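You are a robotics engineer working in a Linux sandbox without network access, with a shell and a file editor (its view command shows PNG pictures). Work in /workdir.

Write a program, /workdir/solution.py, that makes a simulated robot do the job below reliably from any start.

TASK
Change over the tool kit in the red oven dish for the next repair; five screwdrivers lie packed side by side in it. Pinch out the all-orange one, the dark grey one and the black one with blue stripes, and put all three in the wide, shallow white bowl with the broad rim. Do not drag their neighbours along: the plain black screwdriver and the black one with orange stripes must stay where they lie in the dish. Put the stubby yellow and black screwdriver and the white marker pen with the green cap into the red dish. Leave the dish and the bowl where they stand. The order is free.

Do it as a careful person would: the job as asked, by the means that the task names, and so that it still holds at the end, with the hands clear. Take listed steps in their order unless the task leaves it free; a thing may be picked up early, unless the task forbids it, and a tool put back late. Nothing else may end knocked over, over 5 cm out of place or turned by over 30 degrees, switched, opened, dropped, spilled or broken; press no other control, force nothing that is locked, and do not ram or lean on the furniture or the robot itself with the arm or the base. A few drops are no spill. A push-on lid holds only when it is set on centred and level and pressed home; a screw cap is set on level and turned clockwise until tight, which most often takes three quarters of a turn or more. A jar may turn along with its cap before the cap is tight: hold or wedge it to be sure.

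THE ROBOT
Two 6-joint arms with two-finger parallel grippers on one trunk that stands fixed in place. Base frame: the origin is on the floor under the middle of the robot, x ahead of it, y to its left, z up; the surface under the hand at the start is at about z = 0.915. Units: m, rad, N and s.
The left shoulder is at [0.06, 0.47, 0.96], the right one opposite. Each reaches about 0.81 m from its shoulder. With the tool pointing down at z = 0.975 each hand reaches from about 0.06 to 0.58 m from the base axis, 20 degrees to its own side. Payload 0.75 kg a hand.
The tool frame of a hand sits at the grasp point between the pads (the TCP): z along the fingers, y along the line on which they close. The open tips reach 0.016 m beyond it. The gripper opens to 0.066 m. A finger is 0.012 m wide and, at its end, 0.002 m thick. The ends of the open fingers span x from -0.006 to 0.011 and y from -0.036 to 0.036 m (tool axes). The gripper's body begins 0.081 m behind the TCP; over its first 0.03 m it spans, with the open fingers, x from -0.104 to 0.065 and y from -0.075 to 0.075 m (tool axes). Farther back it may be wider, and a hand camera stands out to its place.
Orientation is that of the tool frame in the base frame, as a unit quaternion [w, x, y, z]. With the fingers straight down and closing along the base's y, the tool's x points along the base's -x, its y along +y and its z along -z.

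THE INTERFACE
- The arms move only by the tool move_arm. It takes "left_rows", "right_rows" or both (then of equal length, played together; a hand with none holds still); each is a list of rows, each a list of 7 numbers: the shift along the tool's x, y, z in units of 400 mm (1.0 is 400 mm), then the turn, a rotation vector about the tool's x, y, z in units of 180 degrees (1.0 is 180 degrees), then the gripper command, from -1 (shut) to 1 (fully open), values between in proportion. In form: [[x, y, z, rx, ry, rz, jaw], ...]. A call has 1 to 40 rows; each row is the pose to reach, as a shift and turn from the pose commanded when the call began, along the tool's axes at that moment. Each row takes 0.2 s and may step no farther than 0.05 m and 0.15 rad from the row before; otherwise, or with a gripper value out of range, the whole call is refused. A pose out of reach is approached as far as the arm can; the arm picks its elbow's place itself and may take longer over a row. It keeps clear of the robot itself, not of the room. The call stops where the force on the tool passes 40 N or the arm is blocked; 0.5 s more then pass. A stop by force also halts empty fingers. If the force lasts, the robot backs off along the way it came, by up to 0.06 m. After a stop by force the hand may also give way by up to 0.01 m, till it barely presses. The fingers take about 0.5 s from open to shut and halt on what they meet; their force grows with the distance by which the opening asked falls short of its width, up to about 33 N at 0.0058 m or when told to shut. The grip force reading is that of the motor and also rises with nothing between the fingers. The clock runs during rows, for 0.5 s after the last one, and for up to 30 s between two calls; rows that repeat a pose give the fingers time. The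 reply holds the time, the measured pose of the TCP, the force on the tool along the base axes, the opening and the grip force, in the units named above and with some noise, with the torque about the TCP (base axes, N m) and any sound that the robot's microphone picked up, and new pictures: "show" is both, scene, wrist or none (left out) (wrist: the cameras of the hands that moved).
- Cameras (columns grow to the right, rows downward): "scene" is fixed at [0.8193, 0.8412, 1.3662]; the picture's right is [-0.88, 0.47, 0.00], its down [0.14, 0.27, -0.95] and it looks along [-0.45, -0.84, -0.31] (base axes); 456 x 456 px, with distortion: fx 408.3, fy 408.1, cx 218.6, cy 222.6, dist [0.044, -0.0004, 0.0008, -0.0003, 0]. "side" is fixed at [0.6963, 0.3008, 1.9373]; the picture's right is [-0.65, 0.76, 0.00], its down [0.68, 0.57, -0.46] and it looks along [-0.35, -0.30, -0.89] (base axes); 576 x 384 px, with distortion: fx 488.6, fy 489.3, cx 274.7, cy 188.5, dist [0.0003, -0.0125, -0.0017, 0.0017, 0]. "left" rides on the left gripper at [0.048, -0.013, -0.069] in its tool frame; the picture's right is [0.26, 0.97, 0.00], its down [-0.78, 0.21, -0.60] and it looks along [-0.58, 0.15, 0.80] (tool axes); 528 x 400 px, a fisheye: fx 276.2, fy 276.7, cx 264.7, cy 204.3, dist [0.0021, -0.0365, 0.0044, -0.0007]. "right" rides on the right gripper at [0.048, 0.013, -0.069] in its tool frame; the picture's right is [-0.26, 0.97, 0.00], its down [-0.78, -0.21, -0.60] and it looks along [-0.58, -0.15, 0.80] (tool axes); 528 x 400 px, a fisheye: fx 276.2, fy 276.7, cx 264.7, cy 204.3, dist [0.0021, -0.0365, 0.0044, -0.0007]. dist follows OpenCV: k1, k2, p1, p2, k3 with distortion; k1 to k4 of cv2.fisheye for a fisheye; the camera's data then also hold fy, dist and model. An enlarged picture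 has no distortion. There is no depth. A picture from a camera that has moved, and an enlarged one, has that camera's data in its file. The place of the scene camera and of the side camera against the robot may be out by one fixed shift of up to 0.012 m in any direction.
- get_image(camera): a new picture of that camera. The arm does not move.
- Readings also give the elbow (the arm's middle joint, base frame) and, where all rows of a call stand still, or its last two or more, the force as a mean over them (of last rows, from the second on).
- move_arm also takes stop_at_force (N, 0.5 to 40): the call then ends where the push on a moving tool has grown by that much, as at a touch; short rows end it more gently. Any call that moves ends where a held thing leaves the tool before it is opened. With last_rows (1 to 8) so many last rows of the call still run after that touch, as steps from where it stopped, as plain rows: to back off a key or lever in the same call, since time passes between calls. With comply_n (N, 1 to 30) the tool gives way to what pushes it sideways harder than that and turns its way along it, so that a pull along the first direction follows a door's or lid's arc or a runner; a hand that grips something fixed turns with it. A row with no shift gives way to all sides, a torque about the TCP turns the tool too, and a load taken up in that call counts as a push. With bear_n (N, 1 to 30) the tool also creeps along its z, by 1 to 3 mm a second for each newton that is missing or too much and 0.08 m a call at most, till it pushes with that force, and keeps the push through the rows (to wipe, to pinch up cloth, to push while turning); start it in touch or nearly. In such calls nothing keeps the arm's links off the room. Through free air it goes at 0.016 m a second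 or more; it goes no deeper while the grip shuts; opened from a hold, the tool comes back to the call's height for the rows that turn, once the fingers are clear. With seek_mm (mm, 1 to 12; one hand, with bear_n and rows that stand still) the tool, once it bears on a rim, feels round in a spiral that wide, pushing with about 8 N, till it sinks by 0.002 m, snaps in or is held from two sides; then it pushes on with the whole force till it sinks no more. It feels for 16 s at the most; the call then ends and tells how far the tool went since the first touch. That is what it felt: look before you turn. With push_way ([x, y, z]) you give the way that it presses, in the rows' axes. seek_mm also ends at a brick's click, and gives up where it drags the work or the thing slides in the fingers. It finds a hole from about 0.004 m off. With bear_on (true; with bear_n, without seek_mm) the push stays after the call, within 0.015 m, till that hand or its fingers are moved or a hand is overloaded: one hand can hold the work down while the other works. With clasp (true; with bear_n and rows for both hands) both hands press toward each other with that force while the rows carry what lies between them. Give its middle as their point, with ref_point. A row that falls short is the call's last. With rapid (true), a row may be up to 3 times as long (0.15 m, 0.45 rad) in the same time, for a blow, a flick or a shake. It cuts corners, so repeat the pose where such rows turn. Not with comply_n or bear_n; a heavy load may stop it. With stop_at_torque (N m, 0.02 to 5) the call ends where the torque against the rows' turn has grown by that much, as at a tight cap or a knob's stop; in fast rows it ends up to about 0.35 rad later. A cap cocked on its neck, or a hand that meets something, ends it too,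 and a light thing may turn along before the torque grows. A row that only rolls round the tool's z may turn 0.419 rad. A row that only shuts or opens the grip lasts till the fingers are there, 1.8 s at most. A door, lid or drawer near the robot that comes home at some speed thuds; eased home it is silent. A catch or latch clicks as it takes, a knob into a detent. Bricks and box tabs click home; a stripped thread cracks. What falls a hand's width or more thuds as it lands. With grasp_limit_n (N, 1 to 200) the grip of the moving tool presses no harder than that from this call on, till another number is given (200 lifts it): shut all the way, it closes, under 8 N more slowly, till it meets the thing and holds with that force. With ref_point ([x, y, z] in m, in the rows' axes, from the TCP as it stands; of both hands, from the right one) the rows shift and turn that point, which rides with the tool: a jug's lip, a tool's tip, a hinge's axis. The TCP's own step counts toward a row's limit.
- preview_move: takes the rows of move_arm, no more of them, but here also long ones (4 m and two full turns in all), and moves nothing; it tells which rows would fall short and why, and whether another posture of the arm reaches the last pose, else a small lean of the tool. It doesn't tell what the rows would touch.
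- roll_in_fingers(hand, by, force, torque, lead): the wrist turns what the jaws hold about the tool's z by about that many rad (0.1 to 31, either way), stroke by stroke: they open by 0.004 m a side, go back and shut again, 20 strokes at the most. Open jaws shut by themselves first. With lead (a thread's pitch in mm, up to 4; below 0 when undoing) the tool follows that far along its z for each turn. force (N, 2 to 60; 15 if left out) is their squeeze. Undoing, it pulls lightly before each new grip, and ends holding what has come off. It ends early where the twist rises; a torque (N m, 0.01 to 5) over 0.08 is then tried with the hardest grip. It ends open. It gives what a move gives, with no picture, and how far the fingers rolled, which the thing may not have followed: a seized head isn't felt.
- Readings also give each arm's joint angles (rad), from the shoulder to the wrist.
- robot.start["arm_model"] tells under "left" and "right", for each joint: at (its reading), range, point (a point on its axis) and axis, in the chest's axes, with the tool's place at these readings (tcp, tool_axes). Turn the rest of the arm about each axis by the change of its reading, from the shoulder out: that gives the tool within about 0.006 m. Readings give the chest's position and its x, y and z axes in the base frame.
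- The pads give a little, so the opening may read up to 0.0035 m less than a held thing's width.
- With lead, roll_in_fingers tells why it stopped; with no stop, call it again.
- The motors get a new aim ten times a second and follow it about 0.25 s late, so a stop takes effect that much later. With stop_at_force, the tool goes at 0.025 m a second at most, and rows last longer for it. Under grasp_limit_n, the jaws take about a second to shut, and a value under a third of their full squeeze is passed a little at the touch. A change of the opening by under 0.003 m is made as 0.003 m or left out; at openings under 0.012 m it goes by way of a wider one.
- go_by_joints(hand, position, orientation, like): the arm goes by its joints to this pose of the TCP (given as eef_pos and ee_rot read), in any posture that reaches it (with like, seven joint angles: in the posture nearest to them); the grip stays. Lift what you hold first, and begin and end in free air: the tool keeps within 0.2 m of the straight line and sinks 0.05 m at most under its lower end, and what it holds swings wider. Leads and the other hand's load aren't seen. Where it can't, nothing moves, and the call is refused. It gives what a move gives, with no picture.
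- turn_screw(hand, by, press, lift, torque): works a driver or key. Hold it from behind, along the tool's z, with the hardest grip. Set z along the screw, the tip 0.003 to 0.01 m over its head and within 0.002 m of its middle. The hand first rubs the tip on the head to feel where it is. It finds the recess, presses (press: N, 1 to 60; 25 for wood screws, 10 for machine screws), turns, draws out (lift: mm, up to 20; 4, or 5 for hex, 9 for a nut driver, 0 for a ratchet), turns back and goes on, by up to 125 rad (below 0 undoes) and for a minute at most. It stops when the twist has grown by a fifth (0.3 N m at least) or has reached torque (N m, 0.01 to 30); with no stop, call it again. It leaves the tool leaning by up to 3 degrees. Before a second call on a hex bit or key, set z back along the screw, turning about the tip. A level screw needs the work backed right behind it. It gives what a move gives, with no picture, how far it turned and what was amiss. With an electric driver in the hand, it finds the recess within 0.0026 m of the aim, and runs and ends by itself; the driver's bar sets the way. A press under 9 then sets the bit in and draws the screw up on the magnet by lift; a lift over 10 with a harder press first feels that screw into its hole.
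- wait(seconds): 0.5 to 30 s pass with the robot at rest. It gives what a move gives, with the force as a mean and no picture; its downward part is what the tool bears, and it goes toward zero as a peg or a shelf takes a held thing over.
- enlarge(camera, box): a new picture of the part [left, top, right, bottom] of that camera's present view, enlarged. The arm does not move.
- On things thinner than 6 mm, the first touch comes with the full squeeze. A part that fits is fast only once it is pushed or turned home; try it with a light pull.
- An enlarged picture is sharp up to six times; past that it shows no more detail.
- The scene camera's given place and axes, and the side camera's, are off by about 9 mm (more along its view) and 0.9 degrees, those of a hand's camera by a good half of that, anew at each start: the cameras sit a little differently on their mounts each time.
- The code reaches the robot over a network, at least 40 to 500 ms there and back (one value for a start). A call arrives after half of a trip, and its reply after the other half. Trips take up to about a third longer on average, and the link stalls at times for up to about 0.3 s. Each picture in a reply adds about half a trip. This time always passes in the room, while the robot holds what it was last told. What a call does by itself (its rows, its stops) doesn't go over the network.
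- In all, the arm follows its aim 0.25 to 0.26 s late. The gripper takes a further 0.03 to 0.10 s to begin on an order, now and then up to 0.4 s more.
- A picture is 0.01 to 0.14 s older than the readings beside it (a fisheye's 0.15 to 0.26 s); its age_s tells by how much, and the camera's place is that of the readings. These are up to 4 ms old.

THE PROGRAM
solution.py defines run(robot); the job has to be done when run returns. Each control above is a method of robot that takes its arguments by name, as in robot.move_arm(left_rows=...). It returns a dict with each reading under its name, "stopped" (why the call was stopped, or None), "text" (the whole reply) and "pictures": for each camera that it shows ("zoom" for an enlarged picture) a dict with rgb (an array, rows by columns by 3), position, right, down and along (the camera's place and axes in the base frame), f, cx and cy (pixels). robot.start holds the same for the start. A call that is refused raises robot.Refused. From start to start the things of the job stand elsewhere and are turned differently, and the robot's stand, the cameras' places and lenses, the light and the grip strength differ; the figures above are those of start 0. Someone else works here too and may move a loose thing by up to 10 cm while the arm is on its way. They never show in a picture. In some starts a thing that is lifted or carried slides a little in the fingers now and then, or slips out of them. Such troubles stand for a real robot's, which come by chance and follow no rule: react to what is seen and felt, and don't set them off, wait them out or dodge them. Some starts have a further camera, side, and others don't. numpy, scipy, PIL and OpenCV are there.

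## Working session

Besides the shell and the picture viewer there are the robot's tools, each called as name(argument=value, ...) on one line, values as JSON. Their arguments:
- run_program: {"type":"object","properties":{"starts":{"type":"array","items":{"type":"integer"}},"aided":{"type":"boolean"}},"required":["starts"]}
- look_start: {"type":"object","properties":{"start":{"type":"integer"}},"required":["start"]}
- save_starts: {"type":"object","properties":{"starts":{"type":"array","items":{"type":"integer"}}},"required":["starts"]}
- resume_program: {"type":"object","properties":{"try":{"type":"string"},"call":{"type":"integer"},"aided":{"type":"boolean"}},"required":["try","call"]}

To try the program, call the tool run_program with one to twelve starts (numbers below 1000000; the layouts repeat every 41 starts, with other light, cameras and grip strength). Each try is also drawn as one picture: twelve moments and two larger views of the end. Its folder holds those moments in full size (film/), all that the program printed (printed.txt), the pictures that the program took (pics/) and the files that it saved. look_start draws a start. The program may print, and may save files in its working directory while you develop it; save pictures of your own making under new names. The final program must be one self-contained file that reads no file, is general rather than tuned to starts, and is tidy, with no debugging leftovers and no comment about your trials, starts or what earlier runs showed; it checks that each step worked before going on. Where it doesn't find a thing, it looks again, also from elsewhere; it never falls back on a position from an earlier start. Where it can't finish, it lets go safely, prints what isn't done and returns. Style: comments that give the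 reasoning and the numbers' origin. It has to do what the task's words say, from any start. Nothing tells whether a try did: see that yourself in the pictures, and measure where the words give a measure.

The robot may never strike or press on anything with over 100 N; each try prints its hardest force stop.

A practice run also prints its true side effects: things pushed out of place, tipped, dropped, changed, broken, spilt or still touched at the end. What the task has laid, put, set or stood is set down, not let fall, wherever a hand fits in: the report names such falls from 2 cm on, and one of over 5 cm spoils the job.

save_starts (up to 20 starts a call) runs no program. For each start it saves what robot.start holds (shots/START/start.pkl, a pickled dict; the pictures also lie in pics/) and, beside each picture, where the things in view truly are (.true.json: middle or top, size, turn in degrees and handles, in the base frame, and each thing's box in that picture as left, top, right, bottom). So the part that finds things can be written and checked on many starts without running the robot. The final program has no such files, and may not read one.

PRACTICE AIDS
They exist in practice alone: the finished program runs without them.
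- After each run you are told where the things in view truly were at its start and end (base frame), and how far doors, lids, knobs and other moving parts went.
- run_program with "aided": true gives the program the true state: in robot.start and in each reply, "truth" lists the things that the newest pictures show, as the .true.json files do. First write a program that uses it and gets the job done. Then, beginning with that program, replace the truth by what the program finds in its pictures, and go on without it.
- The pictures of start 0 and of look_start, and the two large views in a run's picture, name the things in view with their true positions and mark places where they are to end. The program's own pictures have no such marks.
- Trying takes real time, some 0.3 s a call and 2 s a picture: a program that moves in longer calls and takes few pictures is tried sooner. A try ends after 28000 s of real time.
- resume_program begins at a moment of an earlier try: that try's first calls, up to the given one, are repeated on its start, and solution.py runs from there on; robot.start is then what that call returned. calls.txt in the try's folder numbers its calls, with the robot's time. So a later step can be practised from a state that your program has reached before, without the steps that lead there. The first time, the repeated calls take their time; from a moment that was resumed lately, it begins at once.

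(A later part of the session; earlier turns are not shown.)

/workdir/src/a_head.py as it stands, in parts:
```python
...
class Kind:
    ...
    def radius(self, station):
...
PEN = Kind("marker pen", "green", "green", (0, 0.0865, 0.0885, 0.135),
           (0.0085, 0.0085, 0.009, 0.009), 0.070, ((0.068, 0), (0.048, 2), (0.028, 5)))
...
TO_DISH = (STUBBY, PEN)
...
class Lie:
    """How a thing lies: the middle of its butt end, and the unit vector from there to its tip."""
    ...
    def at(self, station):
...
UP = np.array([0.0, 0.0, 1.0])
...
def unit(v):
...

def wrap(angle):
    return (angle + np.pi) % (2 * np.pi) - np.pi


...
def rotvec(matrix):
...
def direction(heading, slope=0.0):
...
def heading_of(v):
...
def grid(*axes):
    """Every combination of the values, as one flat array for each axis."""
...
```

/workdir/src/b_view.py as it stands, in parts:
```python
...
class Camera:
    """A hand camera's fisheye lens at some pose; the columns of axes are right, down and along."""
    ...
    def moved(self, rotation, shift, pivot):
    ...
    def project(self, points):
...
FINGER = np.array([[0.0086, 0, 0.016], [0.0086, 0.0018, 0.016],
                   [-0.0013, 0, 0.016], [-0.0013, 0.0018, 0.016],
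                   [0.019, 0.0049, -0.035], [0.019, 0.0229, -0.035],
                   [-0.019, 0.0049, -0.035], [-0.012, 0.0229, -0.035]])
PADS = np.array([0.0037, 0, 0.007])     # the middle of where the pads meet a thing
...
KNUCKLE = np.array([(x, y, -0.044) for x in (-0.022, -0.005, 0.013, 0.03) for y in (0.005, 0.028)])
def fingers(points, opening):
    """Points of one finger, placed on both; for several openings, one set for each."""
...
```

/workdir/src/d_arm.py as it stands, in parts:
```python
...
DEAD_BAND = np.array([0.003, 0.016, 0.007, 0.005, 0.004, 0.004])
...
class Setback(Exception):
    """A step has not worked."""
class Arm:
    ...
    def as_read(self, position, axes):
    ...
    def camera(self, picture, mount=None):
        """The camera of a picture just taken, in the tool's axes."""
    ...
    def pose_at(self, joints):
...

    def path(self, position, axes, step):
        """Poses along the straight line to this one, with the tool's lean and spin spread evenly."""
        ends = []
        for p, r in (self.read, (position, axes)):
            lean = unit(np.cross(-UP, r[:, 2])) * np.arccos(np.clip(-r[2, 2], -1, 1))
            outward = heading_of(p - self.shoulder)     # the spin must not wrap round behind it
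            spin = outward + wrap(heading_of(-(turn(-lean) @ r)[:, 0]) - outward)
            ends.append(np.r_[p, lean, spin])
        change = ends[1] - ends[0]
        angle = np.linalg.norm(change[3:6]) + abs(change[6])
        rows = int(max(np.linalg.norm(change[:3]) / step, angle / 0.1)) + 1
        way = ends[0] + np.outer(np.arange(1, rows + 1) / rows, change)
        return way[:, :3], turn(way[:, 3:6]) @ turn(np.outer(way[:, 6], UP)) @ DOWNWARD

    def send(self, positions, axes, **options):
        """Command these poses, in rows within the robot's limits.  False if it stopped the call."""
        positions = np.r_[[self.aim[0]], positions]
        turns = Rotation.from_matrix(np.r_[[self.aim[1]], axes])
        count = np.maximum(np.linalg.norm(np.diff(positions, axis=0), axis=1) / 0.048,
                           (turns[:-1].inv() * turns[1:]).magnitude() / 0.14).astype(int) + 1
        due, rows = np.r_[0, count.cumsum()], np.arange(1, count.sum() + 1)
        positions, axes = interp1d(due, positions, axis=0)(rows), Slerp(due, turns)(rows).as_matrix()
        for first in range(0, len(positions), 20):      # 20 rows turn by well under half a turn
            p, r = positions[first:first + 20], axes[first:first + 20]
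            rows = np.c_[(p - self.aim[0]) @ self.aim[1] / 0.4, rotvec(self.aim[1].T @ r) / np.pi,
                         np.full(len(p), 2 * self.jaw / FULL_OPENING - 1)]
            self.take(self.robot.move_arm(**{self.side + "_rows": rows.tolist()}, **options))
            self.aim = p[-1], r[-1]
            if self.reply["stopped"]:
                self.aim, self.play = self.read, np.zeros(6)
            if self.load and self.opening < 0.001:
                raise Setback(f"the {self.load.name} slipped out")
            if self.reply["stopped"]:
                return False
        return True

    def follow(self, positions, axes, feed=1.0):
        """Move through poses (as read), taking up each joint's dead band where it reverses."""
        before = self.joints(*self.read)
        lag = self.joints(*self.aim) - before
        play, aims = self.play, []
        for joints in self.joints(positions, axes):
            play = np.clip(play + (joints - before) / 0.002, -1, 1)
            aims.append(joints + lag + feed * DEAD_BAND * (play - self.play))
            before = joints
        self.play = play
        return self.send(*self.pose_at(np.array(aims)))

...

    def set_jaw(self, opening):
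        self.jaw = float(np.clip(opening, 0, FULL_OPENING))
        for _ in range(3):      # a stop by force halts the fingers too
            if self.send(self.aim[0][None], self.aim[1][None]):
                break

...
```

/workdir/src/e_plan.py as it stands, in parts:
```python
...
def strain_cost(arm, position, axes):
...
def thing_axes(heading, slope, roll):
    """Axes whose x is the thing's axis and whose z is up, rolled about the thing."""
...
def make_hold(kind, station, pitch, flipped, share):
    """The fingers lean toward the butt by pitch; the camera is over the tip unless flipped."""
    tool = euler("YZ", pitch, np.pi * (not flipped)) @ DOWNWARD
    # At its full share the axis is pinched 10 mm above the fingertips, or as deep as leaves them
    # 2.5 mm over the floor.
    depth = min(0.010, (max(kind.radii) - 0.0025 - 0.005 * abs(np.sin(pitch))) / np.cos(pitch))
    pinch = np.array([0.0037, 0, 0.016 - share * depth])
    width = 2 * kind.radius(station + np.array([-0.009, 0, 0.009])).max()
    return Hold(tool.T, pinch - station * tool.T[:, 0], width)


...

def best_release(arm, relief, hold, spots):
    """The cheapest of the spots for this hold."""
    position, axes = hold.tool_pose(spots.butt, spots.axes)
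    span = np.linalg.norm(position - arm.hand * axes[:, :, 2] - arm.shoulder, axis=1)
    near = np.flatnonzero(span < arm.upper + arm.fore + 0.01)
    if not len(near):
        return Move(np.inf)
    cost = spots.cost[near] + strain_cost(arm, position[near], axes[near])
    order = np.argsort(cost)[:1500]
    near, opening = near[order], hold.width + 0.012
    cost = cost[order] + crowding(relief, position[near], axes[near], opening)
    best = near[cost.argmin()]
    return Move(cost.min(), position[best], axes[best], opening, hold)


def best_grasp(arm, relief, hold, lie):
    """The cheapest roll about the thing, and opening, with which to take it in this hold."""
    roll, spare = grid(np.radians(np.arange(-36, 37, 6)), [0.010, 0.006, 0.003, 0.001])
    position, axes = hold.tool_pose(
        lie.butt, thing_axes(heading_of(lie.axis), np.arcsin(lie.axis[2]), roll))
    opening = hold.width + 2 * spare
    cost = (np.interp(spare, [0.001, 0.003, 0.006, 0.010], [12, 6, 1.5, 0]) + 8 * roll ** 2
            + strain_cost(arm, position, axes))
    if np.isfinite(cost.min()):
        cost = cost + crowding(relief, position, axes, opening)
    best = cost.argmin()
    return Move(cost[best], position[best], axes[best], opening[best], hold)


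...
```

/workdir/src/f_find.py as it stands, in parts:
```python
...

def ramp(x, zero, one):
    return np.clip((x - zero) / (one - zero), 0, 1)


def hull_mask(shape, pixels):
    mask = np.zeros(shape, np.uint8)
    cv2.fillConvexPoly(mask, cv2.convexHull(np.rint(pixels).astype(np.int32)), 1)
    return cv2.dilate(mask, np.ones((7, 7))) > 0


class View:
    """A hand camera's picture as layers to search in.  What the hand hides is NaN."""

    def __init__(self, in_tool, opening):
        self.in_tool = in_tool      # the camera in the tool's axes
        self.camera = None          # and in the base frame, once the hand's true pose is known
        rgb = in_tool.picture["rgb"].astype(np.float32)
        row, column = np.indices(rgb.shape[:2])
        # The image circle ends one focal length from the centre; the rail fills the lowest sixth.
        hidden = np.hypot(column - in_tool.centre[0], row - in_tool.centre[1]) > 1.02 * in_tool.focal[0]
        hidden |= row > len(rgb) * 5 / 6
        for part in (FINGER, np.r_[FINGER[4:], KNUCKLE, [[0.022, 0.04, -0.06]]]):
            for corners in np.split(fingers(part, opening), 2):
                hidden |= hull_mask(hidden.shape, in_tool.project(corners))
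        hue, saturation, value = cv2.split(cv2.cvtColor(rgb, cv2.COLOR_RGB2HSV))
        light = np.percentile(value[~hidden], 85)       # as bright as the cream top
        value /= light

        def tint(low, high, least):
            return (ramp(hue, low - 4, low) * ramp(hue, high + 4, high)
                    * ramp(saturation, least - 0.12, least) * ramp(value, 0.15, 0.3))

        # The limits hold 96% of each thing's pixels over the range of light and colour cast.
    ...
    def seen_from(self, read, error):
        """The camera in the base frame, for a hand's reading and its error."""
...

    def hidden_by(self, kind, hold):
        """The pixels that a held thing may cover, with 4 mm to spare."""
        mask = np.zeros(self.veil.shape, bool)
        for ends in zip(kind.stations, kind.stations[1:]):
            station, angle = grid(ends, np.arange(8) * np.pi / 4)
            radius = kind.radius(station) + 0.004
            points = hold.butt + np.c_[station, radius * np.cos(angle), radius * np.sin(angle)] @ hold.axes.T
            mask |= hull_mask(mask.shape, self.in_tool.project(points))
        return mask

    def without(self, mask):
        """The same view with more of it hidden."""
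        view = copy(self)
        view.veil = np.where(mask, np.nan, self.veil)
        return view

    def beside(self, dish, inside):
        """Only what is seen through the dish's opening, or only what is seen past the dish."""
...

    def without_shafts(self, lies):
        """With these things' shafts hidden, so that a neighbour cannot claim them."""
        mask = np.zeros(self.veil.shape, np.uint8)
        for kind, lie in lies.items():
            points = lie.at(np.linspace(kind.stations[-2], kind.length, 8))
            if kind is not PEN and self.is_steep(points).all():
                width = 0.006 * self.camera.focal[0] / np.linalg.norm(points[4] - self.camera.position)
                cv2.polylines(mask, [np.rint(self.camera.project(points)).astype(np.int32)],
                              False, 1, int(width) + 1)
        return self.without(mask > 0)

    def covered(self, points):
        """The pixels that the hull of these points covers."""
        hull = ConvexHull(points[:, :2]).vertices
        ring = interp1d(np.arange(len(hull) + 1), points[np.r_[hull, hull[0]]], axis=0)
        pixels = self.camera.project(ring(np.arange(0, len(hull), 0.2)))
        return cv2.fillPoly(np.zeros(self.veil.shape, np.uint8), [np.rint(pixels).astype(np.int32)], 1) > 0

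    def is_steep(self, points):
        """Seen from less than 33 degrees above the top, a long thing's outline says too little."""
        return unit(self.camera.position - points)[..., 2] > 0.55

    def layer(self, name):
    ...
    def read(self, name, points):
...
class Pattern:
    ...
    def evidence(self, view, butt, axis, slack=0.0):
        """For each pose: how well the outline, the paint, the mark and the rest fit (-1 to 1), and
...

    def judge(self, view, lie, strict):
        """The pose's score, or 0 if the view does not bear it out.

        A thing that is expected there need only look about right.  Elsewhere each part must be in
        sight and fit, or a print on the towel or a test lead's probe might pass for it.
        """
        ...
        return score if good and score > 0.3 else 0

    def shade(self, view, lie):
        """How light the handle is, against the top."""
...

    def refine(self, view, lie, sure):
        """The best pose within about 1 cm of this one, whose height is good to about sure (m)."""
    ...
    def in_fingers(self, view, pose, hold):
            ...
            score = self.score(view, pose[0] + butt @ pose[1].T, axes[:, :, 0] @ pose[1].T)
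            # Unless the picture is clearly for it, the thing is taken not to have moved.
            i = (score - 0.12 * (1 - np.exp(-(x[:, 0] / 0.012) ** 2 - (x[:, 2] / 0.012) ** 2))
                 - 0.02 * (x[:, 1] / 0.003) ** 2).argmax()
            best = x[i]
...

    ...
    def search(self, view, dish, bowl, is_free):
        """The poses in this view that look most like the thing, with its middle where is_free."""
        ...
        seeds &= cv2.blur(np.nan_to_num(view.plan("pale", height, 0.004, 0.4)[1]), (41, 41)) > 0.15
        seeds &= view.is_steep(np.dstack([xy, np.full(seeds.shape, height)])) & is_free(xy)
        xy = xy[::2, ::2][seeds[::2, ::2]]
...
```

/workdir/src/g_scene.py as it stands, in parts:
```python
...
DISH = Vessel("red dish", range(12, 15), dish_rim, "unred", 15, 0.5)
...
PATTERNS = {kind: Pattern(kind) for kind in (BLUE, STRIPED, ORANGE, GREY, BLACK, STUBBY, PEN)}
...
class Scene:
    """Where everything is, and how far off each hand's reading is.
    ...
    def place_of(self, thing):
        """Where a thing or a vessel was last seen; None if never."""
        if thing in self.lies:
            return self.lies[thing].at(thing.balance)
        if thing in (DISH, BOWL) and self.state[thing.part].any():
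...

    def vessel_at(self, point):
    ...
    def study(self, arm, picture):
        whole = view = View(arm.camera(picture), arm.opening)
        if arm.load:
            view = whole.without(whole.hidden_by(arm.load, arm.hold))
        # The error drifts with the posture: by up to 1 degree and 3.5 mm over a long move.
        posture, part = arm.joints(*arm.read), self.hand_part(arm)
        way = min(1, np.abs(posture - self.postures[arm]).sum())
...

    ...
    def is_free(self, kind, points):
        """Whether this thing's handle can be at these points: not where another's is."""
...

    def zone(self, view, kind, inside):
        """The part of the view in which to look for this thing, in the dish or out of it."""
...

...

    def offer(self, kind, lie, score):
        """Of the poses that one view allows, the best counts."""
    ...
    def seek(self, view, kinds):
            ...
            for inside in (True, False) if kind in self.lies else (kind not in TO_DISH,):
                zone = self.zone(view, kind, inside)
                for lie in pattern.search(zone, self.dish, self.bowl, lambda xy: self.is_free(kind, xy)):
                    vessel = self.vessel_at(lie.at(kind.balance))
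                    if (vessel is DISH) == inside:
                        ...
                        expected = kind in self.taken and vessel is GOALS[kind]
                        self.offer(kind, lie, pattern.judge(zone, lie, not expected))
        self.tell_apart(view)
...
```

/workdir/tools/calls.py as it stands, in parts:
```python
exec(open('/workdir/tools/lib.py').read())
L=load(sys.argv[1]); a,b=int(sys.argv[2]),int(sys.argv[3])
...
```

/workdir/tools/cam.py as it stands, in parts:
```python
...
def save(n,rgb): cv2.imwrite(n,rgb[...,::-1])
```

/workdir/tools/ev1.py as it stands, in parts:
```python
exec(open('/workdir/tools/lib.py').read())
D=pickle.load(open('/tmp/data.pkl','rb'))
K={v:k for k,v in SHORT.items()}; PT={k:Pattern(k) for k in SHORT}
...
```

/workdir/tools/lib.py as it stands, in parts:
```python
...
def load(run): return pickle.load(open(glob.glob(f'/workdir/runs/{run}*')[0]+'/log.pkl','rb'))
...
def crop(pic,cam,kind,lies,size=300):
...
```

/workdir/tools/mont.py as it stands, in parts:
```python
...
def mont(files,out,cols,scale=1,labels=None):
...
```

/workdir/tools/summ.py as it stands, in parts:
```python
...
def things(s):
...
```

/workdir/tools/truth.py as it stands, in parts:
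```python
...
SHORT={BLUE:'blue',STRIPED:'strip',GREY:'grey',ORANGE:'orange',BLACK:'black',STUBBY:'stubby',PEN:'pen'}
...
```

View /workdir/view/a.png

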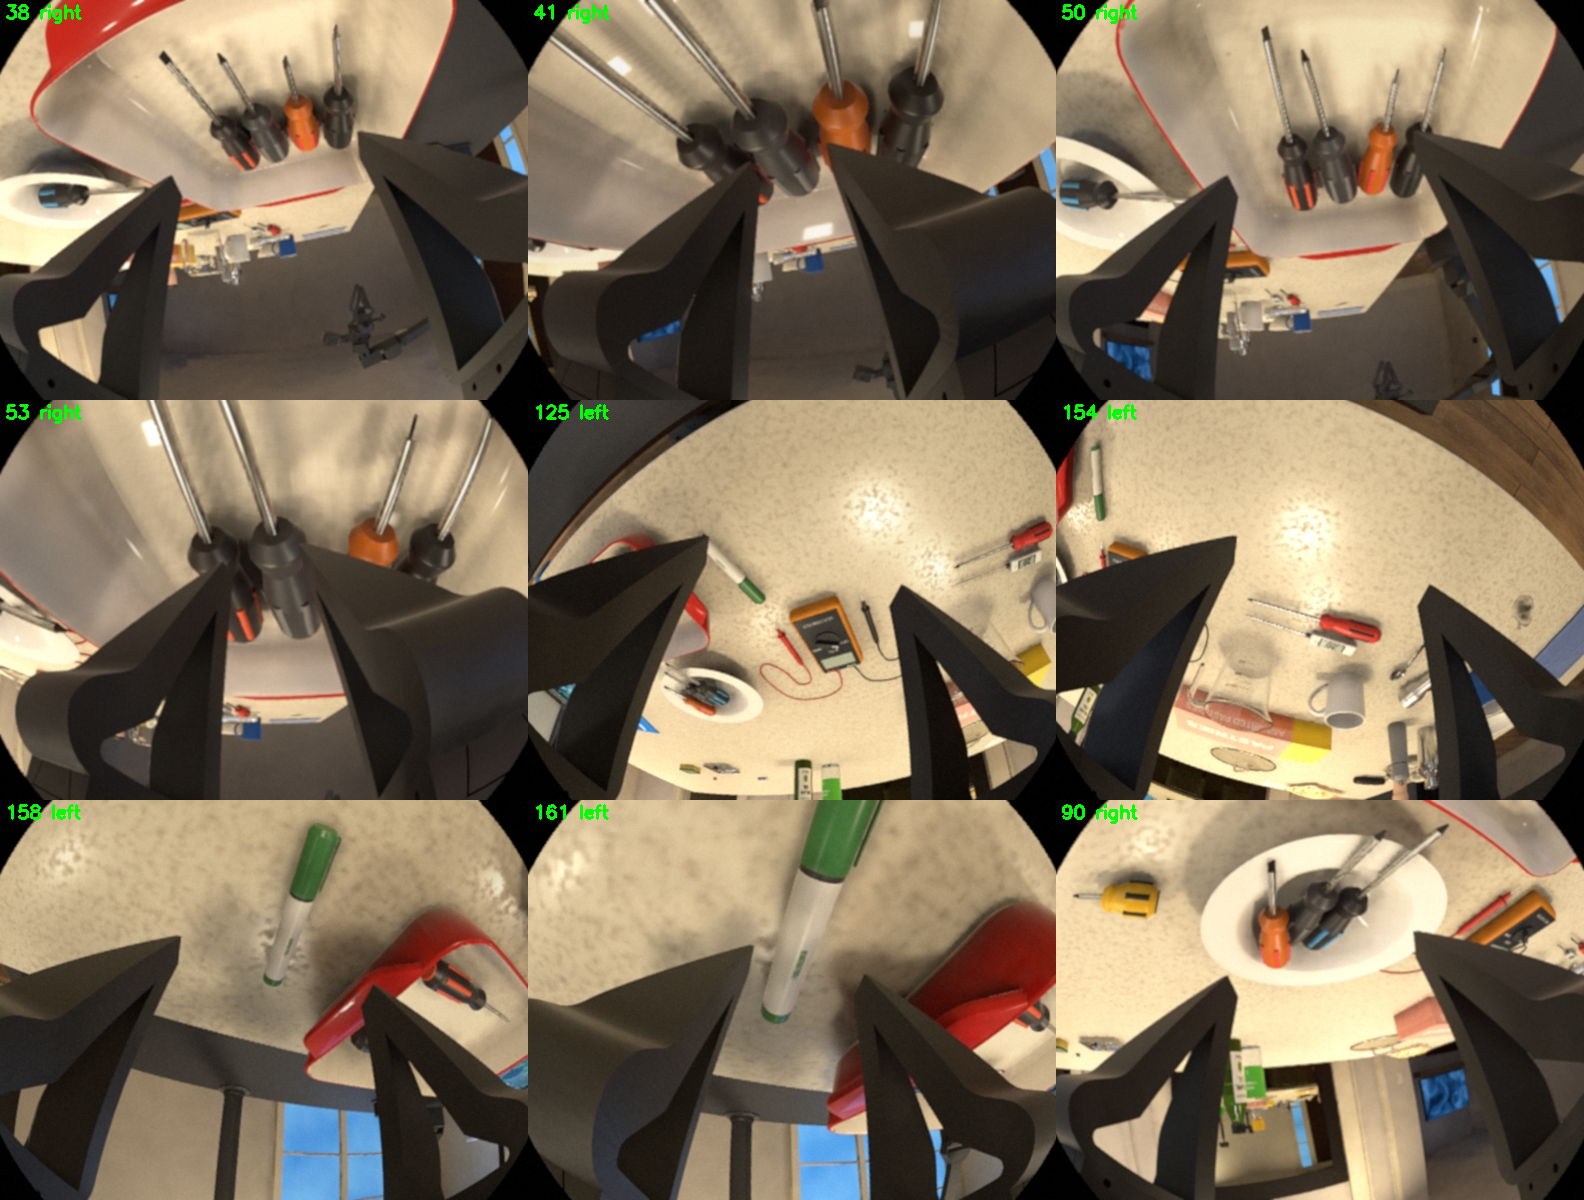

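```bash
cd /workdir && python - <<'EOF'
p='/workdir/src/d_arm.py'; s=open(p).read()
a=s.index('    def path(self'); b=s.index('    def send(self')
s=s[:a]+s[b:]
a=s.index('    def follow(self'); b=s.index('    def set_jaw')
s=s[:a]+'''    def swing(self, position, axes, step, feed):
        """Go to a pose (as read) with all joints turning evenly, which keeps them in their ranges.

        Over some centimetres that is a straight line; a long way is kept from sagging.  Where a
        joint reverses, its dead band is taken up too.
        """
        before = self.joints(*self.read)
        change, lag = self.joints(position, axes) - before, self.joints(*self.aim) - before
        rows = int(max(np.linalg.norm(position - self.read[0]) / step, np.abs(change).max() / 0.11)) + 1
        way, leans = self.pose_at(before + np.outer(np.arange(1, rows + 1) / rows, change))
        way[:, 2] = np.maximum(way[:, 2], min(self.read[0][2], position[2]))
        play, aims = self.play, []
        for joints in self.joints(way, leans):
            play = np.clip(play + (joints - before) / 0.002, -1, 1)
            aims.append(joints + lag + feed * DEAD_BAND * (play - self.play))
            before = joints
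        self.play = play
        return self.send(*self.pose_at(np.array(aims)))

    def move(self, position, axes, step=0.03, within=0.03):
        """Go to a true pose, in rows of this step, and correct till the reading is that near it."""
        position, axes = self.as_read(position, axes)
        miss, stops = np.inf, 0
        for feed in (1, 0.8, 0.5, 0.3):
            # Friction can stop a move by itself; it then goes on at the next try.  A thing does not.
            while not self.swing(position, axes, step, feed):
                stops += 1
                if np.linalg.norm(self.read[0] - position) < 0.012:
                    return
                if stops > 3:
                    raise Setback(f"the {self.side} arm was stopped")
            before, miss = miss, np.linalg.norm(self.read[0] - position)
            if miss < within:
                return
            # Where a correction gains nothing, another would only press harder on what is below.
            if miss > 0.8 * before and (miss > 0.012 or self.read[0][2] - position[2] > 0.7 * miss):
                break
        if miss > max(within, 0.012):
            raise Setback(f"the {self.side} hand did not get to its place")

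'''+s[b:]
s=s.replace('''            if self.load and self.opening < 0.001:
                raise''','''            if self.is_bereft():
                raise''').replace('''    def swing(self''','''    def is_bereft(self):
        """Whether the fingers have closed up where they should hold something."""
        return self.load is not None and self.opening < 0.001

    def swing(self''')
open(p,'w').write(s)

p='/workdir/src/e_plan.py'; s=open(p).read()
s=s.replace('''    # At its full share the axis is pinched 10 mm above the fingertips, or as deep as leaves them
    # 2.5 mm over the floor.
    depth = min(0.010, (max(kind.radii) - 0.0025 - 0.005 * abs(np.sin(pitch))) / np.cos(pitch))
    pinch = np.array([0.0037, 0, 0.016 - share * depth])''','''    # At its full share the axis is pinched 9 mm above the fingertips, or as deep as leaves them
    # 2.5 mm over the floor.  A screwdriver rests on its collar, so its shaft is a quarter lower.
    height = max(kind.radii) * (1 if kind.radius(station) > 0.005 else 0.78)
    depth = min(0.009, (height - 0.0025 - 0.005 * abs(np.sin(pitch))) / np.cos(pitch))
    pinch = np.array([PADS[0], 0, 0.016 - share * depth])''')
s=s.replace('''def best_release(arm, relief, hold, spots):
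    """The cheapest of the spots for this hold."""''','''def best_release(arm, relief, hold, spots, planned=None):
    """The cheapest of the spots for this hold; a release that was planned before is kept to."""''')
s=s.replace('''    order = np.argsort(cost)[:1500]
''','''    if planned:
        cost += (5 * np.linalg.norm(rotvec(axes[near] @ planned.axes.T), axis=1)
                 + 30 * np.linalg.norm(position[near] - planned.position, axis=1))
    order = np.argsort(cost)[:1500]
''')
s=s.replace('''            + strain_cost(arm, position, axes))
    if np''','''            + strain_cost(arm, position, axes))
    # The camera sees the pads 30 degrees off the fingers; at a flat angle it measures less well.
    cost += 14 * ramp(np.arccos(-axes[:, 2] @ direction(np.pi, np.radians(60))), 0.65, 1.2)
    if np''')
open(p,'w').write(s)

p='/workdir/src/a_head.py'; s=open(p).read()
s=s.replace('''def wrap(angle):''','''def ramp(x, zero, one):
    return np.clip((x - zero) / (one - zero), 0, 1)


def wrap(angle):''')
open(p,'w').write(s)

p='/workdir/src/f_find.py'; s=open(p).read()
s=s.replace('''def ramp(x, zero, one):
    return np.clip((x - zero) / (one - zero), 0, 1)


''','')
a=s.index('    def hidden_by'); b=s.index('    def without(self')
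s=s[:a]+'''    def hidden_by(self, kind, lie, spare):
        """The pixels that a thing covers, if it were thicker all round by spare."""
        mask = np.zeros(self.veil.shape, np.uint8)
        axes = thing_axes(heading_of(lie.axis), np.arcsin(lie.axis[2]), 0)
        for ends in zip(kind.stations, kind.stations[1:]):
            station, angle = grid(np.linspace(*ends, 3), np.arange(12) * np.pi / 6)
            ring = (kind.radius(station) + spare)[:, None] * direction(angle)[:, :2]
            points = lie.butt + np.c_[station, ring] @ axes.T
            if (unit(points - self.camera.position) @ self.camera.axes[:, 2]).min() > 0.1:
                fill_hull(mask, self.camera.project(points))
        return mask > 0

'''+s[b:]
a=s.index('def hull_mask'); b=s.index('class View')
s=s[:a]+'''def fill_hull(mask, pixels):
    cv2.fillConvexPoly(mask, cv2.convexHull(np.rint(pixels).astype(np.int32)), 1)


'''+s[b:]
s=s.replace('''        hidden |= row > len(rgb) * 5 / 6
        for part in (FINGER, np.r_[FINGER[4:], KNUCKLE, [[0.022, 0.04, -0.06]]]):
            for corners in np.split(fingers(part, opening), 2):
                hidden |= hull_mask(hidden.shape, in_tool.project(corners))
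''','''        hand = (row > len(rgb) * 5 / 6).astype(np.uint8)
        for part in (FINGER, np.r_[FINGER[4:], KNUCKLE, [[0.022, 0.04, -0.06]]]):
            for corners in np.split(fingers(part, opening), 2):
                fill_hull(hand, in_tool.project(corners))
        hidden |= cv2.dilate(hand, np.ones((7, 7))) > 0
''')
a=s.index('    def without_shafts'); b=s.index('    def covered')
s=s[:a]+s[b:]
s=s.replace('''    def is_steep(self, points):
        """Seen from less than 33 degrees above the top, a long thing's outline says too little."""
        return unit(self.camera.position - points)[..., 2] > 0.55
''','''    def shows_well(self, points):
        """Whether the top is seen finely enough there: by 2.6 mm a pixel, even where foreshortened."""
        offset = self.camera.position - points
        return (offset ** 2).sum(-1) / self.camera.focal[0] < 0.0026 * offset[..., 2]
''').replace('view.is_steep','view.shows_well')
s=s.replace('''            # Unless the picture is clearly for it, the thing is taken not to have moved.
            i = (score - 0.12 * (1 - np.exp(-(x[:, 0] / 0.012) ** 2 - (x[:, 2] / 0.012) ** 2))
                 - 0.02 * (x[:, 1] / 0.003) ** 2).argmax()''','''            # Unless the picture is clearly for it, the thing is taken not to have moved.
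            i = (score - 0.2 * (1 - np.exp(-(x[:, 0] / 0.012) ** 2 - (x[:, 2] / 0.007) ** 2))
                 - 0.02 * (x[:, 1] / 0.002) ** 2).argmax()''')
open(p,'w').write(s)

p='/workdir/src/g_scene.py'; s=open(p).read()
s=s.replace('''        whole = view = View(arm.camera(picture), arm.opening)
        if arm.load:
            view = whole.without(whole.hidden_by(arm.load, arm.hold))
''','''        whole = view = View(arm.camera(picture), arm.opening)
        if arm.load:
            whole.camera = whole.seen_from(arm.read, arm.error)
            view = whole.without(whole.hidden_by(arm.load, arm.hold.lie(*arm.pose), 0.004))
''')
s=s.replace("return self.lies[thing].at(thing.balance)","return self.lies[thing].at(PATTERNS[thing].middle if thing is not PEN else thing.balance)")
a=s.index('    def zone(self'); b=s.index('    def offer')
s=s[:a]+'''    def without_others(self, view, kind):
        """With the other things hidden, so that this one cannot claim a neighbour's handle or shaft."""
        for other, lie in self.lies.items():
            if other is not kind and other not in self.lost:
                view = view.without(view.hidden_by(other, lie, 0))
        return view

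    def track(self, view, kind):
        """Measure a thing again where it lay, if the view shows that place well."""
        pattern, lie = PATTERNS[kind], self.lies[kind]
        if not view.shows_well(lie.at(pattern.middle)):
            return
        view = view.beside(self.dish, self.vessel_at(self.place_of(kind)) is DISH)
        alone = self.without_others(view, kind)
        if pattern.evidence(alone, lie.butt[None], lie.axis[None])[1][:2].min() > 0.45:
            lie = pattern.refine(alone, lie, 0.003)
            self.lost.add(kind)
            self.offer(kind, lie, pattern.judge(view, alone, lie, False) * self.is_free(kind, lie.at(pattern.middle)))

'''+s[b:]
s=s.replace('''                zone = self.zone(view, kind, inside)
                for lie in pattern.search(zone, self.dish,''','''                zone = view.beside(self.dish, inside)
                alone = self.without_others(zone, kind)
                for lie in pattern.search(alone, self.dish,''').replace("pattern.judge(zone, lie, not expected)","pattern.judge(zone, alone, lie, not expected)").replace("vessel = self.vessel_at(lie.at(kind.balance))","vessel = self.vessel_at(lie.at(pattern.middle))")
open(p,'w').write(s)

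p='/workdir/src/f_find.py'; s=open(p).read()
a=s.index('    def judge(self'); b=s.index('    def shade')
s=s[:a]+'''    def judge(self, view, alone, lie, strict):
        """The pose's score, or 0 if the view does not bear it out; alone hides the other things.

        A thing that is expected there need only look about right.  Elsewhere each part must be in
        sight and fit, or a print on the towel or a test lead's probe might pass for it.
        """
        fit, seen = (part[:, 0] for part in self.evidence(alone, lie.butt[None], lie.axis[None]))
        score = self.WEIGHTS @ (fit * seen)
        good = fit[1] > 0.4 and fit[2] > -0.3 and score > 0.18 and score > 0.3 * self.WEIGHTS @ seen
        if strict:
            # The stubby and the pen lie free, with their whole outline to show; the others are packed.
            least = (0.5, 0.7, 0.3, -0.2) if self.kind in TO_DISH else (-1, 0.7, 0.3, 0.2)
            in_sight = self.evidence(view, lie.butt[None], lie.axis[None])[1].min() > 0.7
            good = good and in_sight and (fit > least).all() and seen.min() > 0.4
        return score if good else 0

'''+s[b:]
open(p,'w').write(s)
EOF
cat > tools/ev3.py <<'EOF'
# tracking accuracy from a perturbed true pose, with the neighbours hidden, over all logged pictures
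exec(open('/workdir/tools/lib.py').read())
D=pickle.load(open('/tmp/data.pkl','rb')); K={v:k for k,v in SHORT.items()}
from multiprocessing import Pool
cv2.setNumThreads(1)
def one(j):
    d=D[j]; out=[]; rng=np.random.default_rng(j)
    v=View(Camera(d['pic'],*d['tool']),d['opening']); v.camera=Camera(d['pic'],*d['cam'])
    S=Scene.__new__(Scene); S.state=np.r_[np.zeros(12),d['dish'],d['bowl']]; T={}
    for n,t in d['truth'].items():
        k=K[n]; h=np.radians(t['yaw']); c=np.array(t['centre'])
        if c[2]>.945 or np.linalg.norm(c[:2]-d['bowl'])<.12: continue
        sl=np.radians(-3 if k not in TO_DISH else 0); a=direction(h,sl); l=Lie(c-direction(h)*k.length/2,a); l.butt[2]+=.002*(sl<0); T[k]=l
    for k,l in T.items():
        for mode in(0,1):
            S.lost=set(); S.seen={}; S.lies={o:Lie(m.butt+np.r_[rng.normal(0,.0015,2),0],m.axis) for o,m in T.items()} if mode else {}
            S.lies[k]=Lie(l.butt+np.r_[np.random.default_rng(j).normal(0,.003,2),0],l.axis)
            S.track(v,k)
            if k in S.seen or k in S.lost:
                e=S.lies[k]; st=k.grips[0][0]; o=e.at(st)-l.at(st); sight=v.camera.position-l.at(st)
                out.append((j,list(SHORT).index(k),mode,S.seen.get(k,0),o@l.axis,o@np.cross(UP,l.axis),o[2],wrap(heading_of(e.axis)-heading_of(l.axis)),np.linalg.norm(sight),np.degrees(np.arcsin(unit(sight)[2]))))
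    return out
ids=[j for j,d in enumerate(D) if d['grip']<10 and d['sd'][:3].max()<.02 and j%int(sys.argv[1])==0]
with Pool(2) as p: R=np.array(sum(p.map(one,ids,4),[]))
np.save('/tmp/R3.npy',R)
for mode in(0,1):
  for name,kk in(('long',R[:,1]<5),('stubby',R[:,1]==5),('pen',R[:,1]==6)):
    for lab,m in(('near steep',(R[:,8]<.22)&(R[:,9]>35)),('near flat',(R[:,8]<.22)&(R[:,9]<=35)),('far',R[:,8]>=.22)):
        r=R[m&kk&(R[:,2]==mode)]; ok=r[r[:,3]>0]
        if len(ok): print(mode,name,lab,len(r),'lost',len(r)-len(ok),'score %.2f'%np.median(ok[:,3]),'med',np.round(np.median(ok[:,4:7],0)*1e3,1),'p90',np.round(np.percentile(np.abs(ok[:,4:7]),90,0)*1e3,1),'max',np.round(np.abs(ok[:,4:7]).max(0)*1e3),'deg %.1f'%np.degrees(np.percentile(np.abs(ok[:,7]),90)))
EOF
time python tools/ev3.py 1
```

```text
0 long near steep 315 lost 7 score 0.54 med [-1.7  0.8 -0.5] p90 [6.  5.7 1.7] max [12. 21.  4.] deg 2.9
0 long near flat 113 lost 12 score 0.54 med [-3.7  1.1 -0. ] p90 [8.8 8.4 1.5] max [17. 16.  2.] deg 4.0
0 long far 636 lost 1 score 0.62 med [1.5 2.  0. ] p90 [3.8 5.5 1.8] max [ 8. 17.  3.] deg 2.3
0 stubby near steep 31 lost 0 score 0.92 med [ 0.1  0.2 -1.8] p90 [3.1 5.7 2.6] max [5. 7. 3.] deg 2.3
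0 stubby near flat 1 lost 0 score 0.67 med [-3.7  3.2  1.2] p90 [3.7 3.2 1.2] max [4. 3. 1.] deg 1.7
0 stubby far 67 lost 1 score 0.92 med [ 0.5  0.1 -0.3] p90 [3.2 1.8 1. ] max [7. 3. 2.] deg 2.3
0 pen near steep 26 lost 0 score 0.76 med [-1.6  1.3  0.4] p90 [11.1  5.4  2.8] max [13.  9.  4.] deg 1.4
0 pen far 77 lost 1 score 0.86 med [-0.4  1.2  0.4] p90 [3.5 5.  1.3] max [5. 8. 3.] deg 2.6
1 long near steep 313 lost 5 score 0.54 med [-1.6  0.9 -0.4] p90 [5.9 5.5 1.7] max [12. 14.  4.] deg 2.9
1 long near flat 108 lost 12 score 0.53 med [-3.6  1.2  0. ] p90 [9.8 8.7 1.1] max [18. 15.  2.] deg 2.9
1 long far 548 lost 0 score 0.63 med [1.4 1.9 0.1] p90 [3.9 4.5 1.7] max [ 8. 17.  3.] deg 2.3
1 stubby near steep 31 lost 0 score 0.92 med [ 0.1  0.2 -1.6] p90 [3.1 5.7 2.6] max [5. 7. 3.] deg 1.7
1 stubby near flat 1 lost 0 score 0.67 med [-3.7  3.2  1.2] p90 [3.7 3.2 1.2] max [4. 3. 1.] deg 1.7
1 stubby far 67 lost 1 score 0.92 med [ 0.5  0.1 -0.3] p90 [3.2 1.8 1. ] max [7. 3. 2.] deg 2.3
1 pen near steep 26 lost 0 score 0.76 med [-1.5  1.3  0.3] p90 [9.  5.4 2.8] max [13.  9.  4.] deg 1.4
1 pen far 77 lost 1 score 0.86 med [-0.4  1.2  0.4] p90 [3.5 5.  1.4] max [5. 8. 3.] deg 2.6
real	1m36.786s
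user	3m5.662s
sys	0m3.966s
```

```bash
cd /workdir && cat > tools/ev3v.py <<'EOF'
exec(open('/workdir/tools/ev3.py').read().split('def one')[0])
R=np.load('/tmp/R3.npy'); R=R[R[:,2]==1]; KK=list(SHORT)
sel=eval(sys.argv[1]); r=R[sel]; r=r[np.random.default_rng(0).permutation(len(r))[:24]]; ims=[];lab=[]
for x in r:
    d=D[int(x[0])]; k=KK[int(x[1])]; t=d['truth'][SHORT[k]]; h=np.radians(t['yaw']); sl=np.radians(-3 if k not in TO_DISH else 0)
    l=Lie(np.array(t['centre'])-direction(h)*k.length/2,direction(h,sl)); l.butt[2]+=.002*(sl<0); st=k.grips[0][0]
    a=direction(h+x[7],sl); e=Lie(l.at(st)+x[4]*l.axis+x[5]*np.cross(UP,l.axis)+x[6]*UP-st*a,a)
    ims.append(crop(d['pic'],Camera(d['pic'],*d['cam']),k,[l,e],300)); lab.append('%s %d %s %.2f'%(d['run'][-3:],d['i'],SHORT[k],x[3]))
mont(ims,'view/a.png',6,1,lab)
EOF
python tools/ev3v.py "(R[:,8]<.22)&((R[:,3]==0)|(np.abs(R[:,5])>.008)|(np.abs(R[:,4])>.010))"
```

```text
(no output)
```

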